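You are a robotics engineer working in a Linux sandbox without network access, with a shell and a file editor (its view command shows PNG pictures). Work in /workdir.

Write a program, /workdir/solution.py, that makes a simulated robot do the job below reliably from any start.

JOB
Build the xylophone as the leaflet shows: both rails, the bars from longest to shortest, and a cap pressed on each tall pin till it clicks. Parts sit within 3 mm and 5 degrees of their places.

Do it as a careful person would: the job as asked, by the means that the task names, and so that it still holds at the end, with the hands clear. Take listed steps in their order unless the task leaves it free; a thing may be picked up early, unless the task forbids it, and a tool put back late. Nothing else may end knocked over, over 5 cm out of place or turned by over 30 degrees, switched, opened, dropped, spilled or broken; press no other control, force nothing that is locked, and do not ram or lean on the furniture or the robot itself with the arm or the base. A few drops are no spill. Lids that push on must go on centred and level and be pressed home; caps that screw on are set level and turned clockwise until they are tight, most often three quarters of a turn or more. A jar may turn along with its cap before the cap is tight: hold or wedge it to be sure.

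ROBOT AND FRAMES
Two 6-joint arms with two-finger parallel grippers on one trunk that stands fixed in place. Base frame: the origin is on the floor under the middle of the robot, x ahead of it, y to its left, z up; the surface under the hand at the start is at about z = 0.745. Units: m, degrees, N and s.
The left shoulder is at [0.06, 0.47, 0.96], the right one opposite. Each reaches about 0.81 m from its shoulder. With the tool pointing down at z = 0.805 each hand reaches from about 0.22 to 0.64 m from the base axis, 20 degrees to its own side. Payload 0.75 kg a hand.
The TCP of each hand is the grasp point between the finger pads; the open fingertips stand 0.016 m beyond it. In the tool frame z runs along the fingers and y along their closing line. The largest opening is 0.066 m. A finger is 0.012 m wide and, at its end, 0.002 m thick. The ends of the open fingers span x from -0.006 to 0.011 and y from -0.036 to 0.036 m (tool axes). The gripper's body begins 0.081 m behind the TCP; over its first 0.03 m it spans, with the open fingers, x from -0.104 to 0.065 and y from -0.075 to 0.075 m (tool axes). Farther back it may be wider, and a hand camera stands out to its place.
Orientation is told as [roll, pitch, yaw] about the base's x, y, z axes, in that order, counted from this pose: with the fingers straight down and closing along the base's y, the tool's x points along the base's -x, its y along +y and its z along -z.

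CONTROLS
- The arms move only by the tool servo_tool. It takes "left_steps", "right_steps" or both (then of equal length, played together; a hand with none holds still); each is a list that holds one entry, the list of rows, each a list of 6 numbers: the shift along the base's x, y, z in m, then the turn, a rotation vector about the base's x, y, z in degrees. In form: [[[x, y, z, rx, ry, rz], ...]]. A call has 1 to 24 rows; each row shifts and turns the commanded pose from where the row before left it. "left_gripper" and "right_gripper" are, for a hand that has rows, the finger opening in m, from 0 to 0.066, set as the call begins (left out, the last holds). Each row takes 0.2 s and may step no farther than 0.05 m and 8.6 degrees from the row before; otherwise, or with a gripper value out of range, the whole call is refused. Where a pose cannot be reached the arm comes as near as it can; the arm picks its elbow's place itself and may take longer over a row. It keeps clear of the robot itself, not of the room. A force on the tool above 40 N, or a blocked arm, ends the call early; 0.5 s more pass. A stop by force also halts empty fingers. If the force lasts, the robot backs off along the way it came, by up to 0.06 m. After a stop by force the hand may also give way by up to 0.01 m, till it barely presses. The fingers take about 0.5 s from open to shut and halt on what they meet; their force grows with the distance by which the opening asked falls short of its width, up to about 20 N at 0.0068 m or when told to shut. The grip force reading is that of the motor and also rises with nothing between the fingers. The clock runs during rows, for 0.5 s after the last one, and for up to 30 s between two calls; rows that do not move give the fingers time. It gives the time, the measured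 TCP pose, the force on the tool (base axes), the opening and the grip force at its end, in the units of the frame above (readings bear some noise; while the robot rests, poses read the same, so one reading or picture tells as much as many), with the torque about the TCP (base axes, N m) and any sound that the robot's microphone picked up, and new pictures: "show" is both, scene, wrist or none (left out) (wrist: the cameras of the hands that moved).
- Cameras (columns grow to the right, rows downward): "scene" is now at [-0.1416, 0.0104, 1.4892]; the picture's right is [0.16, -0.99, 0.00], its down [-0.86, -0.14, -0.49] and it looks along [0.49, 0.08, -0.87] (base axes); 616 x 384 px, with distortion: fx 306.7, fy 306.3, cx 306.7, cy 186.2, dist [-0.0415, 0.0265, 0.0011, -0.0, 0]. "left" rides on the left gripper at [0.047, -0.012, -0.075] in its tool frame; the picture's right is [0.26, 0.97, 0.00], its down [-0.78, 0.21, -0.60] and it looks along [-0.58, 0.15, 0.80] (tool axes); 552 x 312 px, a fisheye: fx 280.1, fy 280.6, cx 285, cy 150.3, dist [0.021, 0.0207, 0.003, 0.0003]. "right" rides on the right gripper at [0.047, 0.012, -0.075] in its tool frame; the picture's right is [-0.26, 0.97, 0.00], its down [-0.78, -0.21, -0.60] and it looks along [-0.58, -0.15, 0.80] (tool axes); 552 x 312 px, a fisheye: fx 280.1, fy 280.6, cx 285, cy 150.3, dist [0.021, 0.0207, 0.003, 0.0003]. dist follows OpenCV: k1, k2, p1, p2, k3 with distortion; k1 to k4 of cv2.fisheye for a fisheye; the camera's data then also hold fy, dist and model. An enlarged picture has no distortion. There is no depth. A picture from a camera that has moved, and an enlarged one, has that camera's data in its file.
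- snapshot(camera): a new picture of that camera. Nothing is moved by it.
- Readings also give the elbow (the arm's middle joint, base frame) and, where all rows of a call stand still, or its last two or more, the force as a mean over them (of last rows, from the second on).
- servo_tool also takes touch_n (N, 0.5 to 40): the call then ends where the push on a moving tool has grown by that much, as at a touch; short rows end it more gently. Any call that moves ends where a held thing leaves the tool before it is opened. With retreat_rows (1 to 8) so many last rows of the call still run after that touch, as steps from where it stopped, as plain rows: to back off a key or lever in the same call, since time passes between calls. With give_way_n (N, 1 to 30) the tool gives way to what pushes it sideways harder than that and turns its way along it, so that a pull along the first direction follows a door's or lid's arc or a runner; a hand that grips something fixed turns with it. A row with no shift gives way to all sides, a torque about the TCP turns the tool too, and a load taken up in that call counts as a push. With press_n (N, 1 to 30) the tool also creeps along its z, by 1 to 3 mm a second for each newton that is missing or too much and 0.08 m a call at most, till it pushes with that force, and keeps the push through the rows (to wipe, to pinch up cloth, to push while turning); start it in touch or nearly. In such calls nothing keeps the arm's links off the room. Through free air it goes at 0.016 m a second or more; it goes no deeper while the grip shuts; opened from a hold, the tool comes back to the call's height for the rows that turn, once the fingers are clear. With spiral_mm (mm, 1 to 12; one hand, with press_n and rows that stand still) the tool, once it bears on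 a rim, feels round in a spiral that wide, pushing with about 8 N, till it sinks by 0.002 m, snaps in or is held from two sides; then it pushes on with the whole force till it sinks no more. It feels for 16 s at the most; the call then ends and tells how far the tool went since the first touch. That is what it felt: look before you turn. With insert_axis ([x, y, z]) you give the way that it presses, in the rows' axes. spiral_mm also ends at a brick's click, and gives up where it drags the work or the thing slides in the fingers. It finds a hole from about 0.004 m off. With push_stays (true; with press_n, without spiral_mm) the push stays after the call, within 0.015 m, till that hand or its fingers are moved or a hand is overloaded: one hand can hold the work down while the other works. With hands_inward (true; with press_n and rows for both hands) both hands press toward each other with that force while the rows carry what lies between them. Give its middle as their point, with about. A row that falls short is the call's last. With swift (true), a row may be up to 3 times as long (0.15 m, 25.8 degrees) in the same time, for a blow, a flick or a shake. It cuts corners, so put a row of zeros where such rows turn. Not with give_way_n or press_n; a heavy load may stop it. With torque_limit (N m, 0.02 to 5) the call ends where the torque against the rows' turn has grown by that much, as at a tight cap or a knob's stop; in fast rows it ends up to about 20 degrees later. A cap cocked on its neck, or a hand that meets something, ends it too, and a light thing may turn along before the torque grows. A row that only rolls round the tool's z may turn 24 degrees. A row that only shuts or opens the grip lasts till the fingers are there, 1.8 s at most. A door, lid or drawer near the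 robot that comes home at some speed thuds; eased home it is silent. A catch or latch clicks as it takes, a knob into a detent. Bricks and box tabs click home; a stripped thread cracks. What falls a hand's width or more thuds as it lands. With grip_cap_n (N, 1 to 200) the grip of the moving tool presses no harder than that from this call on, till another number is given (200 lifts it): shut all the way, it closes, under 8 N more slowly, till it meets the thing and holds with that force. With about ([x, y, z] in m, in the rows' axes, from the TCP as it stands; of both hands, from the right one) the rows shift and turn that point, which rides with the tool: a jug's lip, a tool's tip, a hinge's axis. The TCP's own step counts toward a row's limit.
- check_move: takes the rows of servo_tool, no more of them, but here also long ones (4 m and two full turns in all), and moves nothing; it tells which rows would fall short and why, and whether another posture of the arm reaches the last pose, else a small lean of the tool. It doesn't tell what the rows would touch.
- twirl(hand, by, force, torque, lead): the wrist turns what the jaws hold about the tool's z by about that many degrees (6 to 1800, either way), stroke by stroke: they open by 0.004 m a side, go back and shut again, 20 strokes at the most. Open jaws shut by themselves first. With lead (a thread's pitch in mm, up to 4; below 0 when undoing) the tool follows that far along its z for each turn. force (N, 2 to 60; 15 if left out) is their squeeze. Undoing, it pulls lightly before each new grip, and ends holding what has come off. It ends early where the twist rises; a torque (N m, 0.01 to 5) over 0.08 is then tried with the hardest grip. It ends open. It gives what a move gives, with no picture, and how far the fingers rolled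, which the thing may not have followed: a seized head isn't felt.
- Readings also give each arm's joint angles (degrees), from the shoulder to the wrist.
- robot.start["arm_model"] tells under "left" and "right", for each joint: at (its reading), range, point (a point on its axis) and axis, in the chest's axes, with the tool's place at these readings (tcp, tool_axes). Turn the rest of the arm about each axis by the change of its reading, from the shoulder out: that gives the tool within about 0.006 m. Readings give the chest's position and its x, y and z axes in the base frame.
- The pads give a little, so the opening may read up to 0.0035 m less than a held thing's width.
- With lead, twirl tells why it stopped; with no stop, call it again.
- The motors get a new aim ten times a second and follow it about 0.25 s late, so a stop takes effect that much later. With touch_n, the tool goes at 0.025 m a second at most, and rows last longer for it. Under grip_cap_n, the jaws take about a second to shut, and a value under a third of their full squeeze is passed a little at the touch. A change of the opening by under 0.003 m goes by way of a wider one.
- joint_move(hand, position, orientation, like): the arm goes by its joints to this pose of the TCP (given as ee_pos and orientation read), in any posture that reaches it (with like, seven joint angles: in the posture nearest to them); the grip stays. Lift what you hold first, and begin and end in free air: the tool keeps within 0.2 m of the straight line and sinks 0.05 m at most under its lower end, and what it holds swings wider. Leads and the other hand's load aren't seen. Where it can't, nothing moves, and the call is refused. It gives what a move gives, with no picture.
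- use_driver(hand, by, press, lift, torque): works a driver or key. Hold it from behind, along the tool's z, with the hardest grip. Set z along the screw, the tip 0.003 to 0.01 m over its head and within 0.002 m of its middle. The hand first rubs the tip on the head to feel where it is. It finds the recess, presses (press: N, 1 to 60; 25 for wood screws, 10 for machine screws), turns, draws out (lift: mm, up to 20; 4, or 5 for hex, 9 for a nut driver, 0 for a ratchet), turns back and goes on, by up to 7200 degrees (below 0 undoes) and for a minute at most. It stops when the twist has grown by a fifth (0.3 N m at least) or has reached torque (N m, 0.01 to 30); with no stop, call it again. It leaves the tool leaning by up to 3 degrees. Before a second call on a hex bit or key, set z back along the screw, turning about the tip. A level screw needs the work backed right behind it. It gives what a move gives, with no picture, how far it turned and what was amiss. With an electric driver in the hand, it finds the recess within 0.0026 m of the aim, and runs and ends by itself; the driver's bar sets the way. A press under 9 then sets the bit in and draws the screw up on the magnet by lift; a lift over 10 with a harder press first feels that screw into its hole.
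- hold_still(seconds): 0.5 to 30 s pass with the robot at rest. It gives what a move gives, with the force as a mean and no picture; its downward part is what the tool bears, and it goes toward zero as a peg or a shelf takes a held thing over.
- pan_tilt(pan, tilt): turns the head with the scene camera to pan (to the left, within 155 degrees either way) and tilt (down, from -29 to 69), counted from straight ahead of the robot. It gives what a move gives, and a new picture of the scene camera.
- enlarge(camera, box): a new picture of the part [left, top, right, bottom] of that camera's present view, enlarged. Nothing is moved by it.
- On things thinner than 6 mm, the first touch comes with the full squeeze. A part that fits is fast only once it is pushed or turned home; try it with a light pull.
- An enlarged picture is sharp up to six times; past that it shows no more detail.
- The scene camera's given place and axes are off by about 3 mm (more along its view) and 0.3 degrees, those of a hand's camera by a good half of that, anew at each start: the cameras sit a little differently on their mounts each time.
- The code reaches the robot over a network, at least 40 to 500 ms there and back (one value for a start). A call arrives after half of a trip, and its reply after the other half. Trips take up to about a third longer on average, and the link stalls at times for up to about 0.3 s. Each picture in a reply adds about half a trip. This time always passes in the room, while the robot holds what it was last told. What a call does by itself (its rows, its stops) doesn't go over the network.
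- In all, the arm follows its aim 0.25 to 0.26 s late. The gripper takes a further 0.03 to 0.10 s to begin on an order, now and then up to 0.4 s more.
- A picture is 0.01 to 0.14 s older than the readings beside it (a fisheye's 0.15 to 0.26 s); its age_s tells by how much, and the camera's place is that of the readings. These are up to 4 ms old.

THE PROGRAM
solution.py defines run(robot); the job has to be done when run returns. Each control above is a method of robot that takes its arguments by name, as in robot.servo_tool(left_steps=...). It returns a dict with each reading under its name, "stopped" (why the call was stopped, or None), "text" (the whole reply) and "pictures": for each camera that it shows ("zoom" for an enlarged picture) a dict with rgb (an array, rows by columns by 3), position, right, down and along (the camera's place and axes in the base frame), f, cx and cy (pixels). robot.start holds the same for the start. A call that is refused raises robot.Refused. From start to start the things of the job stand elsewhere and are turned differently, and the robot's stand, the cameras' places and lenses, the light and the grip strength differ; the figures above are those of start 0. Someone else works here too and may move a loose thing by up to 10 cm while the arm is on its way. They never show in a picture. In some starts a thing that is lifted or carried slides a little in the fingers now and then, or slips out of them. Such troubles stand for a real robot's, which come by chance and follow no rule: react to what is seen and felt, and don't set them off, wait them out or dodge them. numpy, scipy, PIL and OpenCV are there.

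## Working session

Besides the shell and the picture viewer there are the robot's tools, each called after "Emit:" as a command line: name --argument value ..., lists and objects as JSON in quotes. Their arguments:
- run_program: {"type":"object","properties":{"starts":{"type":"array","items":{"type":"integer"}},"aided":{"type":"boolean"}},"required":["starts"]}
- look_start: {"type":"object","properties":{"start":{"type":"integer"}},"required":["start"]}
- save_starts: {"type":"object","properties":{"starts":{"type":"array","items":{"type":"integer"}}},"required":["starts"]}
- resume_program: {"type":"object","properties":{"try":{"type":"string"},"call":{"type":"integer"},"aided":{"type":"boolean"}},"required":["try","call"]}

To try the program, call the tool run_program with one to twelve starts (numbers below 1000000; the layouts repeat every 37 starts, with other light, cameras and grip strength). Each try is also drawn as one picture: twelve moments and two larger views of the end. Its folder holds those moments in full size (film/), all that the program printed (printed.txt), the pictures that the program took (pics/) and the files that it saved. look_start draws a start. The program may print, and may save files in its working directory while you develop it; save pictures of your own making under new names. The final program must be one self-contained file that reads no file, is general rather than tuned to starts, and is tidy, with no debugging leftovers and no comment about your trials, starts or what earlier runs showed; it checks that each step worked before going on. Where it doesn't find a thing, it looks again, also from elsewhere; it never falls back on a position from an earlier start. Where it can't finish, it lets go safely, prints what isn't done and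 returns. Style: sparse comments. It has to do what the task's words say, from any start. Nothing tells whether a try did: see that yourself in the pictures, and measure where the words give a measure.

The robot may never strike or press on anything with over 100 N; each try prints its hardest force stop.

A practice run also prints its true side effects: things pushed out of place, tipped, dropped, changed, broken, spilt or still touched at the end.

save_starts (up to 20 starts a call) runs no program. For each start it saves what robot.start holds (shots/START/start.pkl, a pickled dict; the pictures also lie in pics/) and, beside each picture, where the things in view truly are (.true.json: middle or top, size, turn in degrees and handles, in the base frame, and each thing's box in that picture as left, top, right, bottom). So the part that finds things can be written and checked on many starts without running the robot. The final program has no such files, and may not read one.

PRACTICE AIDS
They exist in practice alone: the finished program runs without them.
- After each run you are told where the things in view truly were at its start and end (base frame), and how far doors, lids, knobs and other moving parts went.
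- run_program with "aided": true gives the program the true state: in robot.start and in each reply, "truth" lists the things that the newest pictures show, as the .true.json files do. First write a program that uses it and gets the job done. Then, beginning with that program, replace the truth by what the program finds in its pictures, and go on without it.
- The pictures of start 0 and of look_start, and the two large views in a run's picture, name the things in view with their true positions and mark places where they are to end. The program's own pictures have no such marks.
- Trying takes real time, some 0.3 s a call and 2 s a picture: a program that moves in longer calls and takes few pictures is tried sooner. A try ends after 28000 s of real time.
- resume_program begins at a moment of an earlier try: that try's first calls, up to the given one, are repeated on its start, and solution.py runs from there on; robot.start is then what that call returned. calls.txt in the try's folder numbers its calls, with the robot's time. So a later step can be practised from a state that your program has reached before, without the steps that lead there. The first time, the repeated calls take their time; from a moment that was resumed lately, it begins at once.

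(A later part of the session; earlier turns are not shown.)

```bash
cd /workdir; cat src/h_job.py
```

```text
# ---------------------------------------------------------------- looking with a hand's camera

def held_cover(arm):
    return [apply(inv(arm.eye) @ arm.held, V) for _, V in arm.part.shapes] if arm.part else []


def orient(table, arm, view, coarse=False):
    """Corrects the arm's readings by how the known things lie in its picture."""
    F = pose(view.on_plane([view.w / 2, view.h * 0.4], MAT))
    shapes, C, cover = moved(inv(F), table.scenery(arm.part)), inv(view.T) @ F, held_cover(arm)
    if coarse:
        C = aim(view, C, shapes, 12 * DEG, np.array([0, -2.5, 2.5, -5, 5]) * DEG, cover)
    fit = fit_pose(view, C, shapes, spans(10, 3.5), (14, 10, 7, 5, 3, 2), cover)
    e = offset(view.T @ fit.C, F) * U  #DBG
    ok = fit.good(0.5, 60) and arm.learn(view, fit, F, spans([1.2, 1.2, 0.3], [0.1, 0.1, 0.4]))
    say("orient", fit.share, fit.count, e, ok, *([arm.error[:6] / DEG, arm.error[6:] / MM] if coarse else []))  #DBG
    if coarse or not ok: draw(view, "orient", (view.T @ fit.C, shapes, cover))  #DBG
    return ok


def plain(part, fit):
    """Whether the fit shows the marks that make it that part."""
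    if part.kind == "rail":
        return (fit.kinds.get("green", 0) > 0.45 and fit.good(0.45)) or fit.good(0.7)
    return fit.good(0.55, 12) and (fit.kinds.get("hole", 1) > 0.25 or fit.kinds["red"] > 0.88)


def see_held(arm, view):
    """Finds how the part sits in the fingers, also if it has slid."""
    part = arm.part
    about = apply(inv(arm.held), PAD)
    sigma = spans([2, 2, 0.4], 0.5) if part.kind == "cap" else spans([3, 1, 3], [2, 5, 2])
    fit = locate(view, gripped(arm), part.shapes, about, sigma, 3 * MM)
    if part.kind == "cap":
        say("held", fit.share, fit.count, fit.rms, fit.kinds, offset(gripped(arm) @ pose(about), fit.T @ pose(about)) * U, "gap", arm.gap / MM)  #DBG
        if not fit.good(0.5, 12):
            fit = max(fit, locate(view, gripped(arm), part.shapes, about, 2 * sigma, 6 * MM), key=Fit.worth)
        arm.held = inv(arm.tool()) @ fit.T if fit.good(0.4, 12) else arm.held
        return
    if not plain(part, fit):
        slid = [arm.tool() @ turned(shifted(arm.held, shift), EY * tip * DEG, PAD)
                for shift in np.array([[0, 0, 0], [7, 0, 0], [-7, 0, 0], [0, 0, 5]]) * MM for tip in (0, -10, 10, -22, 22)]
        fit = max([fit] + [locate(view, T, part.shapes, about, 2 * sigma, 5 * MM) for T in slid], key=Fit.worth)
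        say("  searched for the held part")  #DBG
    say("held", fit.share, fit.count, fit.rms, fit.kinds, offset(gripped(arm) @ pose(about), fit.T @ pose(about)) * U, "gap", arm.gap / MM)  #DBG
    if not plain(part, fit):
        draw(view, "held?", (fit.T, part.shapes))  #DBG
        raise Trouble(f"{part.name} is not seen in the fingers")
    arm.held = inv(arm.tool()) @ fit.T


def see_base(table, arm, view, B, slack, cover=()):
    """The base's pose near the hand, given that it is within about slack (mm) of B."""
    about = apply(inv(B), apply(arm.tool(), PAD)) * [1, 1, 0] + EZ * 0.04
    shapes, cover = table.assembly(), cover or held_cover(arm)
    fit = locate(view, B, shapes, about, spans([slack, slack, 2.5], [0.25, 0.25, 0.3 * slack]), 1.5 * slack * MM, cover)
    if slack > 4 or not fit.good(0.66):
        others = [locate(view, shifted(B, d), shapes, about, spans([6, 6, 3], [0.25, 0.25, 2]), 7 * MM, cover) for d in ring(0, 0, 0, 0.009, 6)]
        best = max(others, key=Fit.worth)
        say("  base others", fit.worth(), best.worth())  #DBG
        fit = best if best.worth() > fit.worth() + 0.05 else fit
    say("base", fit.share, fit.count, fit.rms, fit.kinds, offset(B @ pose(about), fit.T @ pose(about)) * U)  #DBG
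    draw(view, "base", (fit.T, shapes, cover), *([(gripped(arm), arm.part.shapes)] if arm.part else []))  #DBG
    if not fit.good(0.45, 25):
        raise Trouble("the base is not where it was")
    return fit.T


def dark_lump(view, middle):
    """The pixel in the middle of the cap-sized dark patch that lies nearest to that point."""
    uv, k = view.project(middle), 4
    radius = CAP_R * view.f / np.linalg.norm(middle - view.T[:3, 3]) / k
    lum = cv2.resize(tints(view.img)[2], None, fx=1 / k, fy=1 / k, interpolation=cv2.INTER_AREA)
    free = cv2.resize((view.hidden == 0).astype(np.float32), lum.shape[::-1], interpolation=cv2.INTER_AREA)
    r = np.linalg.norm(np.indices((2 * int(2 * radius) + 1,) * 2) - int(2 * radius), axis=0) / radius
    means = []
    for zone in (r < 0.95, (r > 1.15) & (r < 1.5)):
        kernel = (zone / zone.sum()).astype(np.float32)
        share = cv2.filter2D(free, -1, kernel)
        means.append(np.where(share > 0.5, cv2.filter2D(lum * free, -1, kernel) / (share + 1e-6), np.nan))
    far = np.linalg.norm(np.moveaxis(np.indices(lum.shape), 0, -1)[..., ::-1] - uv / k, axis=2) / radius
    score = np.nan_to_num(means[1] - means[0]) * ramp(far, 7, 1)
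    return (np.array(np.unravel_index(score.argmax(), score.shape))[::-1] + 0.5) * k - 0.5


def see_cap(view, cap, T, ground):
    """Fits a cap near T, upright, on its side or upside down, and sets it on the ground there."""
    half = EZ * CAP_H / 2
    middle, fits = view.on_plane(dark_lump(view, apply(T, half)), apply(T, half)[2]), []
    for centre in np.vstack([middle, apply(T, half), middle + ring(0, 0, 0, 4.5 * MM, 6)]):
        for tilt, yaw in [(0, 0), (180, 0)] + [(90, yaw) for yaw in range(0, 360, 30)]:
            R = rot(EZ * yaw * DEG) @ rot(EY * tilt * DEG)
            fit = locate(view, pose(centre - R @ half, R), cap.shapes, half, spans(8, [12 if tilt == 90 else 0.1, 0.1, 0.1]), 2.5 * MM)
            if tilt != 90:
                face = [view.project(apply(fit.T, half) + half + ring(0, 0, 0, r * MM))[None] for r in (1, 4.5)]
                hole, rim = (np.median(tints(view.sample(view.img, uv))[2]) for uv in face)
                fit.doubt = float((rim - hole > 0.45) != (tilt == 180))
            fits.append(fit)
            if tilt != 90 and fit.worth() > 0.85:
                break
        fit = max(fits, key=Fit.worth)
        if fit.worth() > 0.7:
            break
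    seen = apply(fit.T, half)
    places = [view.on_plane(view.project(seen), level + CAP_H / 2) for level in LEVELS]
    place = min(places, key=lambda p: abs(p[2] - seen[2]) + 0.007 * (abs(ground.height(p, 0.004) + CAP_H / 2 - p[2]) > 0.003))
    if abs(place[2] - seen[2]) < 9 * MM:
        fit.T = shifted(fit.T, place - seen)
    say("  cap", np.sort([f.worth() * 100 for f in fits])[::-1][:4], "tilt", np.arccos(fit.T[2, 2].clip(-1, 1)) / DEG, "level", (place[2] - CAP_H / 2) / MM, (seen[2] - place[2]) / MM)  #DBG
    fit.T = pose(fit.T[:3, 3], swing(T[:3, 2], fit.T[:3, 2]) @ T[:3, :3])
    return fit


def see_wood(view, part, T, head):
    """Fits a rail or bar near T; failing that, also rolled, and higher or lower along the head camera's line of sight."""
    middle = EZ * min(part.size[2], RAIL_H) / 2
    fit = locate(view, T, part.shapes, middle, spans([6, 5, 4], [4, 2, 4]), 5 * MM)
    sight = (head - T[:3, 3]) / (head - T[:3, 3])[2]
    rounds = (product([0], (0, -8, 8), (0, -20, 20, -40, 40)), product((-11, 0, 12, 24), (-5, 5), (0, -30, 30, -60, 60, 90)))
    for tries, enough in zip(rounds, (0.8 + (part.tilt() > 5 * DEG), 0.8 if part.sure else 0.96)):
        if not (fit.good(enough) and plain(part, fit)):
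            starts = [shifted(nudge(T @ pose(middle), [along * MM, 0, 0, roll * DEG, 0, 0]) @ pose(-middle), up * MM * sight) for up, along, roll in tries]
            fit = max([fit] + [locate(view, start, part.shapes, middle, spans([8, 8, 4], [12, 4, 6]), 8 * MM) for start in starts], key=Fit.worth)
    if part.kind == "bar" and fit.T[2, 2] < -0.3:
        fit.T = fit.T @ pose(2 * middle, rot(EX * np.pi))
    return fit


def see_loose(table, arm, part, T):
    """The pose of a loose part that should lie at T under the hand."""
    view = arm.picture("wide")
    orient(table, arm, view)
    for other in table.loose():
        about = np.clip(apply(inv(other.T), apply(arm.tool(), PAD)), other.body.min(0), other.body.max(0))
        if other is not part and other.kind != "cap" and np.linalg.norm((apply(other.T, about) - apply(arm.tool(), PAD))[:2]) < 0.06:
            fit = locate(view, other.T, other.shapes, about, spans([4, 4, 1], [2, 0.5, 1.5]), 7 * MM)
            say("  near", other.name, fit.share, fit.count, offset(other.T, fit.T) * U)  #DBG
            other.T = fit.T if fit.good(0.7, 40) else other.T
    if part.kind == "cap":
        close = arm.picture("close")
        view = close if close.inside(close.project(part.middle()), 90) else view
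        keep("cap", view, T, arm)  #DBG
        fit = see_cap(view, part, T, table.ground(part))
    else:
        for bar in table.bars:
            if bar is not part and bar.T is not None:
                view.paint(view.backdrop, apply(inv(view.T) @ bar.T, bar.body))
        fit = see_wood(view, part, T, table.head)
    say("sight", part.name, fit.share, fit.count, fit.rms, fit.kinds, offset(T, fit.T) * U)  #DBG
    draw(view, "sight " + part.name, (fit.T, part.shapes))  #DBG
    confirmed = part.kind == "cap" and part.looks and fit.good(0.4, 8) and np.linalg.norm(offset(T, fit.T)[:3]) < 3 * MM
    if not (plain(part, fit) or confirmed):
        if part.kind == "cap" and not part.looks:
            table.ghosts.append(part.middle())
        part.T = None
        raise Trouble(f"{part.name} is not where it was")
    return fit.T


# ---------------------------------------------------------------- setting a part on its pins

class Seating:
    """Threads a held part onto its pins, the first of its holes before the second."""

    def __init__(self, table, move):
        self.table, self.arm, self.part, self.seat = table, move.arm, move.part, move.seat
        self.base = table.base.T
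        if self.part.kind == "rail":
            self.holes = np.outer([1, -1], EX) * HOLE_U * np.sign(apply(inv(self.arm.held), PAD)[0])
            self.rises = np.array([1, 1]) * (DOWEL_TOP - BASE_H)
        elif self.part.kind == "bar":
            self.holes = np.outer([-1, 1], EX) * BAR_HOLE[table.bars.index(self.part)] * np.sign(self.seat[0, 0])
            self.rises = np.array([PIN_TOP["walnut"], PIN_TOP["maple"]]) - PAD_TOP
        else:
            self.holes, self.rises = np.zeros((1, 3)), np.array([PIN_TOP["walnut"] - PAD_TOP - BAR_H])

    def place(self):
        return self.base @ self.seat

    def stance(self, first, second=None):
        """The tool's pose with the holes at these heights over their seats."""
        tip = 0 if second is None else (first - second) / (self.holes[1, 0] - self.holes[0, 0])
        return self.place() @ turned(pose(EZ * first), EY * tip, self.holes[0] + EZ * first) @ inv(self.arm.held)

    def misses(self):
        """Where each hole is from its seat."""
        return apply(inv(self.place()) @ gripped(self.arm), self.holes) - self.holes

    def look(self, slack):
        view = self.arm.picture("wide")
        if self.part.kind != "cap":
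            see_held(self.arm, view)
        self.base = see_base(self.table, self.arm, view, self.base, slack)
        say("  misses", self.misses().ravel() / MM)  #DBG

    def hover(self, height, within):
        arm = self.arm
        miss = arm.settle(self.stance(height), apply(arm.held, self.holes[:1]), within, tries=3)
        say("  hover", miss / MM, self.misses().ravel() / MM)  #DBG
        if miss > 0.012:
            raise Trouble(f"the arm does not hold {self.part.name} over its seat")

    def threaded(self):
        """Which holes are over their pins."""
        misses = self.misses()
        return (misses[:, 2] < self.rises - 3 * MM) & (np.linalg.norm(misses[:, :2], axis=1) < 5 * MM)

    def thread(self):
        """Lowers the first hole over its pin; where it hangs on the tip, stirs it there, then lets the robot feel for the hole."""
        arm, top = self.arm, self.rises[0]
        arm.line(self.stance(top - 7 * MM), step=2 * MM, loaded=True)
        say("  thread", self.misses().ravel() / MM)  #DBG
        if self.threaded()[0]:
            return None if self.part.kind == "cap" else self.look(2)
        T = self.stance(top - MM)
        stir = np.vstack([np.zeros((2, 3)), ring(0, 0, 0, 1.1 * MM, 6), ring(0, 0, 0, 2 * MM, 9), np.zeros((2, 3))])
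        arm.drive([arm.joints(shifted(T, d)) for d in stir], loaded=True, load=arm.bearing(3.5))
        say("  stir", self.misses().ravel() / MM, arm.force)  #DBG
        *aside, height = self.misses()[0]
        if height > top - 3 * MM and np.hypot(*aside) < 4 * MM:
            arm.feel(3.5 if self.part.kind == "cap" else 5)
            say("  felt", self.misses().ravel() / MM, arm.force)  #DBG
        if not (self.part.kind == "cap" and arm.clicked):
            self.look(5)

    def sway(self, reach):
        """Swings the second hole to and fro about the first while tipping it down."""
        arm, high = self.arm, self.misses()[:, 2]
        pivot, length = apply(self.place(), self.holes[0]), 2 * abs(self.holes[0, 0])
        swings = np.interp(np.arange(14), [0, 3, 9, 12], [0, 1, -1, 0]) if reach else np.zeros(5)
        ends = np.array([3 * MM, self.rises[1] - (11 if reach else 7) * MM])
        heights = np.linspace(high - 2 * MM, np.minimum(ends, high), len(swings))
        path = [turned(self.stance(*h), EZ * t * reach / length, pivot) for t, h in zip(swings, heights)]
        arm.drive([arm.joints(P) for P in path], loaded=True)
        say("  sway", reach / MM, self.misses().ravel() / MM)  #DBG

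    def back_off(self):
        for loaded in (True, False, False, False):
            if loaded or self.misses()[:, 2].min() < self.rises[0] + 2 * MM:
                self.arm.line(self.stance(self.rises[0] + 8 * MM), step=4 * MM, loaded=loaded)
        self.arm.drive([self.arm.q])

    def lower(self):
        """With the first hole threaded, gets the second onto its pin and the part down."""
        reaches, pushes = [2.5 * MM, 4 * MM, 5.5 * MM], 0
        while self.threaded()[0] and self.misses()[:, 2].max() > 3 * MM and pushes < 2:
            if self.threaded()[1]:
                self.arm.line(self.stance(-pushes * 2 * MM), step=2.5 * MM, loaded=True)
                pushes += 1
            elif self.misses()[1, 2] > self.rises[1] + 1.5 * MM and len(reaches) == 3:
                self.sway(0)
                reaches.append(reaches[-1])
            elif reaches:
                self.sway(reaches.pop(0))
            else:
                break
            self.look(2)
        return np.all(self.misses()[:, 2] < self.rises - 5 * MM)

    def two_holes(self):
        for _ in range(4):
            self.hover(self.rises[0] + 6 * MM, 1.5 * MM)
            self.look(2)
            self.hover(self.rises[0] + 4 * MM, 0.9 * MM)
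            self.thread()
            if self.lower():
                return
            if self.arm.joints(self.stance(self.rises[0]))[2] < 28 * DEG:
                raise Trouble(f"{self.part.name} has slid in the fingers too far for the arm's reach")
< truncated lines 272-365 >
....42, 0.2 * arm.side, 0.92], lean_rotation(-40 * DEG * arm.side, 15 * DEG))
            way = way is None and attempt % 2 and route(arm, above, self.table.ground(arm.part))
            if way:
                arm.drive(way)
            else:
                # Up and toward the middle of the reach; next to the robot's body only a long step is accepted.
                here = arm.tool()[:3, 3]
                aside = EX if here[0] < 0.35 else unit((arm.shoulder - here) * [1, 1, 0]) * (arm.q[2] < 60 * DEG)
                arm.line(shifted(arm.tool(), 0.02 * (EZ + aside)), step=0.03 if attempt else 0.007)
        arm.mishaps.append((T, 20))
        raise Trouble(f"the {arm.name} arm does not get there")

    def park(self, but=None):
        for arm in [arm for arm in self.out if arm is not but]:
            self.drive_to(arm, pose([0.22, 0.52 * arm.side, 1.1], DOWN))
            self.out.remove(arm)

    def travel(self, arm, T, gap=None):
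        self.park(but=arm)
        self.out = [arm]
        self.drive_to(arm, T, gap)

    def survey(self, anew=False):
        self.park()
        for part in self.table.loose() if anew else ():
            part.T = None
        table, view = self.table, panorama(self.robot, 50)
        table.gain = view.balance(table.gain)
        if table.mat is None:
            table.first_look(view)
        view.T = shifted(view.told, table.head_error)
        table.look(view)
        say("survey", len(table.loose()), "loose;", len(table.caps), "caps", [p.name for p in table.rails + table.bars if p.T is None])  #DBG
        draw(view, "survey", (pose(), table.scenery()))  #DBG

    def look_around(self):
        """Searches the table with the hands' cameras, which see behind things, till the next part is found."""
        table = self.table
        for x, y, azimuth in ((0.5, 0.1, -20), (0.5, 0.33, 0), (0.36, 0.12, -20), (0.36, 0.4, 30)):
            for arm in self.arms:
                self.calibrate(arm)
                self.travel(arm, pose([x, y * arm.side, 0.91], lean_rotation(azimuth * DEG * arm.side, 25 * DEG)), 0.06)
                view = arm.picture("wide")
                orient(table, arm, view)
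                table.look(view, whole=False)
                say("look around", len(table.loose()), "loose;", len(table.caps), "caps")  #DBG
                draw(view, "around", (pose(), table.scenery()))  #DBG
                if table.wanted():
                    return

    def calibrate(self, arm):
        """Learns the arm's errors from looks at the kit in several postures."""
        if arm in self.calibrated:
            return
        seen = 0
        for x, y, z, azimuth, lean in ((0.45, 0.08, 0.9, 0, 30), (0.47, 0.14, 0.88, -100, 25), (0.43, 0.1, 0.88, 70, 20),
                                       (0.45, 0.12, 0.93, -40, 25), (0.45, 0.2, 0.93, 30, 25)):
            self.travel(arm, pose([x, y * arm.side, z], lean_rotation(azimuth * DEG * arm.side, lean * DEG)), 0.05)
            view = arm.picture("wide")
            if not seen:
                f = arm.find_fingers(arm.picture("middle"))
                say("fingers", f.share, f.count, arm.eye[:3, 3] / MM)  #DBG
                view.T = arm.tool() @ arm.eye
            seen += orient(self.table, arm, view, coarse=True)
            if seen == 3:
                self.calibrated.append(arm)
                return
        raise Trouble(f"the {arm.name} hand's camera does not find the kit")

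    def close_in(self, arm, T):
        """Lowers the open fingers to the pose T."""
        arm.line(shifted(T, approach(T) * 0.012), step=0.008)
        arm.settle(shifted(T, approach(T) * 0.010), within=MM, tries=2)
        arm.line(T, step=0.005)
        say("  down", (arm.tool()[2, 3] - T[2, 3]) / MM, arm.force)  #DBG
        miss = arm.settle(T, within=0.9 * MM, tries=3 * (arm.tool()[2, 3] < T[2, 3] + 0.007))
        say("  at grip", miss / MM, offset(T, arm.tool()) * U)  #DBG
        if miss > 4.5 * MM or arm.tool()[2, 3] > T[2, 3] + 3.5 * MM:
            raise Trouble("the fingers are stopped on their way down")

    def pick(self, move):
        """Grips the part; False if it lies otherwise than planned."""
        arm, part, grip = move.arm, move.part, move.grip
        cap, aim_at = part.kind == "cap", move.start @ grip["open"]
        self.travel(arm, shifted(aim_at, approach(aim_at) * HOVER), move.gap)
        room = self.table.ground(part).room(apply(aim_at, finger_points(move.gap)), 0.002)
        part.T = T = see_loose(self.table, arm, part, move.start)
        if cap:
            loose = part.on is None
            self.table.place_cap(part)
            if loose != (part.on is None):
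                return False
        if cap and move.skewed:
            T = pose(part.middle() - EZ * CAP_H / 2, move.start[:3, :3])
        change, patience = offset(move.start, T), 1 + max(part.looks - 1, 0) / 2
        part.looks += 1
        if np.linalg.norm(change[:3]) > (0.006 if move.cost < 4 else 0.003) * patience or np.linalg.norm(change[3:]) > 7 * DEG * patience:
            return False
        q = arm.joints(T @ grip["open"])
        barred = self.table.ground(part).room(apply(T @ grip["open"], finger_points(move.gap)), 0.002) < min(room, 0) - 5 * MM
        if (barred or np.any((q < LOW) | (q > HIGH))) and part.looks < 4:
            return False
        part.looks, T = 0, shifted(T, EZ * 1.5 * MM * (part.on is not None))
        self.close_in(arm, T @ grip["open"])
        for _ in range(2):
            arm.grip(0)
            say("  gripped", arm.gap / MM, offset(T @ grip["open"], arm.tool()) * U)  #DBG
            if -3.6 * MM < arm.gap - grip["width"] < (4 if move.skewed else 1.5) * MM:
                break
        else:
            arm.grip(move.gap)
            raise Trouble(f"the fingers missed {part.name}")
        held = inv(arm.tool()) @ T @ grip["open"] @ inv(grip["shut"])
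        arm.part, arm.width, arm.held = part, arm.gap, shifted(held, EY * (inv(grip["shut"]) - held)[1, 3] * cap)
        return True

    def lift(self, move):
        """Raises the gripped part, after drawing it out from under the ends of the fitted bars."""
        arm, part, cap = move.arm, move.part, move.part.kind == "cap"
        eaves = Ground(self.table.floor * 0, [bar for bar in self.table.bars if bar.on is not None])
        body, shifts = apply(part.T, part.body), np.vstack([ring(0, 0, 0, r * MM) for r in range(0, 40, 3)])
        aside = shifts[np.argmin((eaves.height(body + shifts[:, None], 0.006) > body[:, 2].max() + 0.008).any(1))]
        if aside.any():
            say("  aside", aside / MM)  #DBG
            arm.line(shifted(arm.tool(), 1.2 * aside + EZ * 0.004), step=0.004)
        arm.line(shifted(arm.tool(), approach(arm.tool()) * 0.02), step=0.007)
        if not (cap and move.skewed):
            view = arm.picture("close" if cap else "wide")
            see_held(arm, view)
            draw(view, "held", (gripped(arm), part.shapes))  #DBG

    def release(self, arm, extra):
        gap, arm.part = arm.width + extra, None
        arm.grip(gap)
        arm.line(shifted(arm.tool(), approach(arm.tool()) * HOVER), step=0.007)

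    def put_down(self, move, look=True):
        arm, part = move.arm, move.part
        self.travel(arm, shifted(move.end, EZ * 0.016) @ inv(arm.held))
        if look:
            view = arm.picture("wide")
            if part.kind != "cap":
                see_held(arm, view)
            orient(self.table, arm, view)
        arm.line(shifted(move.end, EZ * 0.004) @ inv(arm.held), step=0.005)
        arm.line(move.end @ inv(arm.held), step=0.002, loaded=True)
        say("  put down", offset(move.end, gripped(arm)) * U)  #DBG
        if gripped(arm)[2, 3] > move.end[2, 3] + 0.012:
            raise Trouble(f"{part.name} does not get down to the mat")
        self.release(arm, 0.012)
        part.T, part.sure = move.settled, True

    def mount(self, move):
        table, arm, part = self.table, move.arm, move.part
        checkpoint(self, move)  #DBG
        seating, arm.clicked = Seating(table, move), False
        if part.on is not None:
            seating.push_home()
        elif part.kind == "cap":
            self.travel(arm, shifted(seating.beside(), EZ * 0.006))
            seating.look(4)
            seating.one_hole()
        else:
            self.travel(arm, seating.stance(seating.rises[0] + 0.016))
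            seating.look(4)
            seating.two_holes()
        if part.kind == "cap":
            self.release(arm, 0.005)
            part.T, part.on, part.fast = seating.place(), seating.seat, True
        else:
            self.release(arm, 0.007)
            seating.check()
        shift = np.linalg.norm(apply(seating.base, table.base.body) - apply(table.base.T, table.base.body), axis=1).max()
        say("  base shift", shift / MM)  #DBG
        table.move_base(seating.base if shift > 0.004 else table.base.T)

    def draw_base_in(self):
        """Pulls one end of the base a little nearer by a dowel, so that the far rail's seat comes into reach."""
        table, pull, options = self.table, -0.032 * EX, []
        for end in (-1, 1):
            knob = new_cap(table.base.T @ pose(dowel("walnut", end)))
            for arm, (ways, cost, starts, gaps) in Planner(table, self.arms, knob).here.items():
                far = np.linalg.norm(apply(table.base.T, dowel("maple", end)) - arm.shoulder)
                options.append((far + 0.005 * cost[0], arm, starts[0] @ ways[0]["open"], gaps[0]))
        if not options or self.pulls == 2:
            raise Trouble("the base is out of reach")
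        self.pulls += 1
        _, arm, T, gap = min(options, key=lambda option: option[0])
        self.calibrate(arm)
        self.travel(arm, shifted(T, EZ * HOVER), gap)
        T = see_base(table, arm, arm.picture("wide"), table.base.T, 4) @ inv(table.base.T) @ T
        self.close_in(arm, T)
        arm.grip(0)
        goal = shifted(T, pull)
        for _ in range(4):
            if apply(arm.tool(), PAD)[0] > apply(goal, PAD)[0] + 0.003:
                arm.line(goal, step=0.004)
                say("  pulled", offset(T, arm.tool()) * U, arm.gap / MM)  #DBG
        arm.drive([arm.q])
        arm.width = arm.gap
        self.release(arm, 0.012)
        self.survey()

    def let_go(self, arm):
        """Lifts the hand clear, and lays down what it holds."""
        if arm.part is None and arm.gap < 0.01:
            arm.grip(0.014)
        if arm.tool()[2, 3] < MAT + 0.08:
            arm.line(shifted(arm.tool(), approach(arm.tool()) * 0.03), step=0.007)
        if arm.part:
            part = arm.part
            part.T = gripped(arm)
            move = arm.refusals < 2 and Planner(self.table, [arm], part).to_ground(arm)
            arm.refusals += 1
            if move:
                self.put_down(move, look=False)
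            else:
                drop = self.table.ground(part).room(apply(part.T, part.body), 0)
                arm.line(shifted(arm.tool(), -EZ * drop), step=0.005, loaded=True)
                self.release(arm, 0.012)
            part.T = None
        arm.refusals = 0

    def next_move(self):
        table, arms, due = self.table, self.arms, self.table.wanted()
        if not due or due[0].kind == "cap":
            side = self.out[0].side if self.out else 1
            due.sort(key=lambda cap: (cap is not self.last, -side * cap.T[1, 3]))
            return next(filter(None, (plan(table, arms, cap, table.seats_for(cap)) for cap in due)), None)
        for part in table.loose():
            if part is not due[0] and part.T.tobytes() not in self.cleared:
                move = in_the_way(table, arms, part) and plan(table, arms, part, table.seats_for(part), park=True)
                if move:
                    return move
                self.cleared.add(part.T.tobytes())
        if due[0] is table.rails[0] and not seat_in_reach(table, arms, due[0]):
            self.draw_base_in()
            return self.next_move()
        return plan(table, arms, due[0], table.seats_for(due[0]))

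    def step(self, fresh):
        """One carry. If there is none to make though the table has just been looked at, the hands' cameras search."""
        table, move = self.table, self.next_move()
        if move is None and fresh:
            for part in table.wanted():
                part.T = None
            self.look_around()
            move = self.next_move()
        if move is None:
            table.ghosts = [] if fresh else table.ghosts
            raise Trouble("the next part is not found or not in reach")
        say("MOVE", move.part.name, describe(move))  #DBG
        self.calibrate(move.arm)
        self.last = move.part
        try:
            if self.pick(move):
                if move.part.on is None:
                    self.lift(move)
                self.put_down(move) if move.seat is None else self.mount(move)
        except Trouble:
            move.arm.mishaps.append((move.arm.tool(), 2.5))
            raise

    def retire(self):
        for arm in self.out:
            self.let_go(arm)
        self.park()

    def heed(self):
        """A pop tells that the cap nearest to the hand has come loose. True if there was one."""
        pops = [place for arm in self.arms for place in arm.pops]
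        for place in pops:
            fast = [cap for cap in self.table.caps if cap.fast]
            if fast:
                min(fast, key=lambda cap: np.linalg.norm(cap.middle() - place)).fast = False
        for arm in self.arms:
            arm.pops = []
        return bool(pops)

    def build(self):
        """Works till a last look shows the kit built, or till many steps in a row have brought it no further."""
        table, stale, idle = self.table, self.table.mat is None, 0
        fewest = table.steps_left()
        while idle < 16:
            try:
                stale = self.heed() or stale or not table.steps_left()
                if stale:
                    self.retire()
                    self.survey(anew=idle > 7)
                    if not table.steps_left():
                        break
                checkpoint(self)  #DBG
                self.step(stale)
                stale = False
            except Exception as trouble:
                say("TROUBLE", trouble if isinstance(trouble, Trouble) else traceback.format_exc())  #DBG
                print(f"Looking again: {trouble}")
                stale, idle = True, idle + 1
            idle = 0 if table.steps_left() < fewest else idle + 1
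            fewest = min(fewest, table.steps_left())
        for _ in range(4):
            try:
                self.retire()
                break
            except Exception as trouble:
                print(f"While drawing back: {trouble}")
        say("FAILED" if table.undone() else "DONE", table.undone())  #DBG
        print("Not fitted: " + ", ".join(table.undone()) if table.undone() else "The xylophone is built.")


def run(robot):
    Job(robot).build()
```

```bash
cd /workdir; sed -n 268,368p src/h_job.py; cat src/z_debug.py
```

```text
            if self.lower():
                return
            if self.arm.joints(self.stance(self.rises[0]))[2] < 28 * DEG:
                raise Trouble(f"{self.part.name} has slid in the fingers too far for the arm's reach")
            self.back_off()
        for bar in self.table.loose():
            bar.T = None if bar.kind == "bar" and bar is not self.part else bar.T
        raise Trouble(f"{self.part.name} does not go onto its pins")

    def check(self):
        """Looks at a rail or bar after it has been let go; it counts as fitted if it lies in its seat."""
        arm, part = self.arm, self.part
        view = arm.picture("wide")
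        self.base = see_base(self.table, arm, view, self.base, 2, [apply(inv(view.T) @ self.place(), part.shapes[0][1])])
        starts = [self.stance(*heights) @ arm.held for heights in ([0], self.rises[:1] * 0.7, [0, self.rises[1]], [self.rises[0], 0])]
        fit = max((locate(view, T, part.shapes, self.holes[0], spans(3, 3), 4 * MM) for T in starts), key=Fit.worth)
        off = np.abs(apply(inv(self.place()) @ fit.T, self.holes) - self.holes)
        say("check", fit.share, fit.count, fit.kinds, off.ravel() / MM)  #DBG
        draw(view, "check", (fit.T, part.shapes))  #DBG
        if not (plain(part, fit) or fit.good(0.4, 100)):
            part.T = None
            raise Trouble(f"{part.name} is not seen in its seat")
        part.T = fit.T
        if off.max() < 5 * MM:
            near = inv(self.base) @ fit.T
            part.on = flat([*near[:2, 3], self.seat[2, 3]], heading(near[:3, 0])) if part.kind == "bar" else self.seat

    def beside(self):
        """The tool's pose from which its camera sees the pin past the cap."""
        T = self.stance(self.rises[0] + 5 * MM)
        return shifted(T, 0.014 * unit(T[:3, 0] * [1, 1, 0]))

    def see_pin(self):
        arm, view = self.arm, self.arm.picture("close")
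        see_held(arm, view)
        R = (inv(self.base) @ gripped(arm))[:3, :3]
        self.seat = pose(self.seat[:3, 3], swing(R[:, 2], EZ) @ R)
        fit = locate(view, self.place(), [("brass", pin_tip())], 0.005 * EZ, spans([2, 2, 0.1], 0.1), 2 * MM, held_cover(arm))
        say("  pin", fit.share, fit.count, fit.rms, offset(self.place(), fit.T) * U)  #DBG
        draw(view, "pin", (fit.T, [("brass", pin_tip())]), (gripped(arm), self.part.shapes))  #DBG
        keep("pin", view, self.place(), arm)  #DBG
        if fit.good(0.5, 8):
            self.base = shifted(self.base, fit.T[:3, 3] - self.place()[:3, 3])

    def press(self):
        """Pushes harder and harder till the cap clicks, then eases off so that the hand will not sink as it opens."""
        arm = self.arm
        for force in (10, 14, 18, 22, 26):
            if not arm.clicked:
                arm.drive([arm.joints(self.stance(0))] * 2, loaded=True, load=arm.bearing(force))
                say("  press", force, self.misses().ravel() / MM, arm.force)  #DBG
        arm.drive([arm.q] * 2, loaded=True, load=arm.bearing(-2))

    def push_home(self):
        """Presses a cap that was found on its pin; one that is home already does not click again."""
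        T = gripped(self.arm)
        self.seat = pose(self.seat[:3, 3], (inv(self.base) @ T)[:3, :3])
        self.base = shifted(self.base, (T - self.place())[:3, 3] * [1, 1, 0])
        self.press()

    def one_hole(self):
        arm, rise = self.arm, self.rises[0]
        for _ in range(4):
            self.see_pin()
            self.hover(rise + 4 * MM, 0.9 * MM)
            self.hover(rise + 3 * MM, 0.7 * MM)
            self.thread()
            arm.clicked &= self.misses()[0, 2] < rise
            if self.threaded()[0] or arm.clicked:
                self.press()
                if arm.clicked:
                    return
                draw(arm.picture("close"), "no click", (gripped(arm), self.part.shapes))  #DBG
                self.back_off()
                break
            self.back_off()
            arm.line(self.beside())
            self.look(2)
        raise Trouble("a cap does not click onto its pin")


# ---------------------------------------------------------------- the job

class Job:
    def __init__(self, robot):
        self.robot, self.table = robot, Table()
        self.arms = [Arm(robot, "left"), Arm(robot, "right")]
        self.out, self.calibrated = list(self.arms), []
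        self.cleared, self.last, self.pulls = set(), None, 0

    def drive_to(self, arm, T, gap=None):
        for attempt in range(5):
            way = route(arm, T, self.table.ground(arm.part))
            if way is not None and arm.drive(way, gap=gap):
                say("travel", arm.name, len(way), offset(arm.tool(), T) * U)  #DBG
                return
            say("  no route" if way is None else "  cut short")  #DBG
            above = pose([0.42, 0.2 * arm.side, 0.92], lean_rotation(-40 * DEG * arm.side, 15 * DEG))
            way = way is None and attempt % 2 and route(arm, above, self.table.ground(arm.part))
            if way:
                arm.drive(way)


import pickle, time, os, traceback, copy
U = np.r_[[1000] * 3, [1 / DEG] * 3]
LOGF = None; NPIC = [0]; CALLS = [0, 0.0]; RESUME = None; STOP = None; DRAW = True
def fmt(x):
    if isinstance(x, np.ndarray): return '[' + ' '.join('%.1f' % v for v in x.ravel()) + ']'
    if isinstance(x, dict): return ' '.join('%s:%.2f' % (str(k)[:3], v) for k, v in sorted(x.items()))
    return '%.2f' % x if isinstance(x, float) else str(x)
def say(*a):
    if LOGF: LOGF.write(' '.join(map(fmt, a)) + '\n'); LOGF.flush()
def draw(view, tag, *items):
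    if not DRAW or not LOGF: return
    im = view.rgb.copy(); view = copy.copy(view); view.backdrop = view.backdrop * 0
    for it, col in zip(items, [(255, 0, 255), (0, 255, 255), (255, 255, 0)]):
        C = inv(view.T) @ it[0]
        for kind, X, n, w in outline(view, C, it[1], it[2] if len(it) > 2 else (), step=4):
            u = np.round(view.pixels(apply(C, X))).astype(int); im[u[:, 1], u[:, 0]] = col
    NPIC[0] += 1; cv2.putText(im, '%d %s' % (NPIC[0], tag), (3, im.shape[0] - 6), 0, 0.6, (255, 255, 0), 2)
    cv2.imwrite('d%03d.jpg' % NPIC[0], im[..., ::-1], [1, 90]); say('  pic', NPIC[0], tag)
def keep(tag, view, *more):
    more = [dict(eye=m.eye, gap=m.gap, tool=m.tool(), held=m.held) if isinstance(m, Arm) else m for m in more]
    if LOGF: pickle.dump(dict(rgb=view.rgb, f=view.f, c=view.c, T=view.T, hidden=np.packbits(view.hidden > 0), more=more), open('%s%03d.pkl' % (tag, NPIC[0] + 1), 'wb'))
def trace(tag, arm, lag, loaded):
    if LOGF: open('lead.txt', 'a').write(' '.join([tag, arm.name, str(CALLS[0]), str(int(loaded))] + ['%.2f' % v for v in np.r_[lag / DEG, arm.q / DEG, arm.force]]) + '\n')
def describe(m):
    G = m.grip['shut']; sk = rotvec(m.grip['open'][:3, :3] @ G[:3, :3].T) / DEG; lean = np.degrees(np.arctan2(G[0, 2], -G[2, 2])); u = apply(G, PAD)
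    return '%s from %.3f,%.3f,%.3f t%.0f %s u%.0f z%.0f l%.0f c%.0f gap%.0f call%d t%.0f' % (m.arm.name, *m.start[:3, 3], m.part.tilt() / DEG, 'to seat' if m.seat is not None else 'to %.2f,%.2f,%.0f' % (*m.end[:2, 3], heading(m.end[:, 0]) / DEG), u[0] * 1000, u[2] * 1000, lean, m.cost, m.gap * 1000, *CALLS) + (' skew%.0f,%.0f' % (sk[2], sk[0]) if abs(sk).max() > 1 else '')
class Counted:
    def __init__(s, robot): s.r = robot; s.start = robot.start; s.Refused = robot.Refused
    def __getattr__(s, name):
        f = getattr(s.r, name)
        def call(*a, **k):
            CALLS[0] += 1; reply = f(*a, **k); CALLS[1] = reply.get('clock', CALLS[1]); return reply
        return call
class Saver(pickle.Pickler):
    def persistent_id(s, o):
        if isinstance(o, Counted): return 'robot'
        if isinstance(o, type) and o.__name__ in ('Job', 'Arm', 'Table', 'Part', 'Move'): return o.__name__
def checkpoint(job, move=None):
    import gzip
    if globals().pop('SKIP', False): return
    job.pending = move
    if LOGF:
        with gzip.open('state%04d.gz' % CALLS[0], 'wb', 1) as f: Saver(f).dump(job)
    job.pending = None
    if move is None and STOP and STOP(job): job.park(); raise SystemExit('stop')
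def load(path, robot):
    import gzip
    class Loader(pickle.Unpickler):
        def persistent_load(s, k): return robot if k == 'robot' else globals()[k]
    return Loader(gzip.open(path)).load()
def dropper(chance, seed=0):
    real, done, rng = Job.drive_to, set(), []
    def drive_to(self, arm, T, gap=None):
        if not rng: rng.append(np.random.default_rng(seed + int(abs(self.robot.start['left_ee_pos'][0] * 1e4 + int(np.asarray(self.robot.start['pictures']['scene']['rgb']).sum())))))
        part = arm.part
        if part and not arm.refusals:
            key = part.name + str(len(self.table.free_pins()))
            if key not in done and (done.add(key) or rng[0].random() < chance[part.kind]):
                way = route(arm, T, self.table.ground(part)); k = rng[0].integers(1, len(way) + 1)
                arm.drive(way[:k]); say('DROP', part.name, k, len(way), gripped(arm)[:3, 3] * 1000); arm.part = part.T = None
                arm.drive([arm.q] * 3, gap=min(arm.width + 0.012, 0.06)); raise Trouble('test drop')
        return real(self, arm, T, gap)
    Job.drive_to = drive_to
real_run = run
def run(robot):
    global LOGF
    LOGF = open('log.txt', 'w'); robot = Counted(robot); t0 = time.time()
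    try:
        if RESUME:
            CALLS[0] = int(RESUME[-7:-3]); job = load(RESUME, robot)
            if getattr(job, 'pending', None):
                first, move = job.step, job.pending
                def once(fresh): del job.step; job.mount(move)
                job.step = once; job.pending = None
                globals()['SKIP'] = True
            job.build()
        else: real_run(robot)
    except SystemExit as e: say('EXIT', e); print('exit', e)
    except Exception: say(traceback.format_exc()); print(traceback.format_exc()[-600:])
    say('END calls', CALLS[0], 'clock', CALLS[1], 'real', time.time() - t0, 'cpu', time.process_time()); LOGF.close()
```

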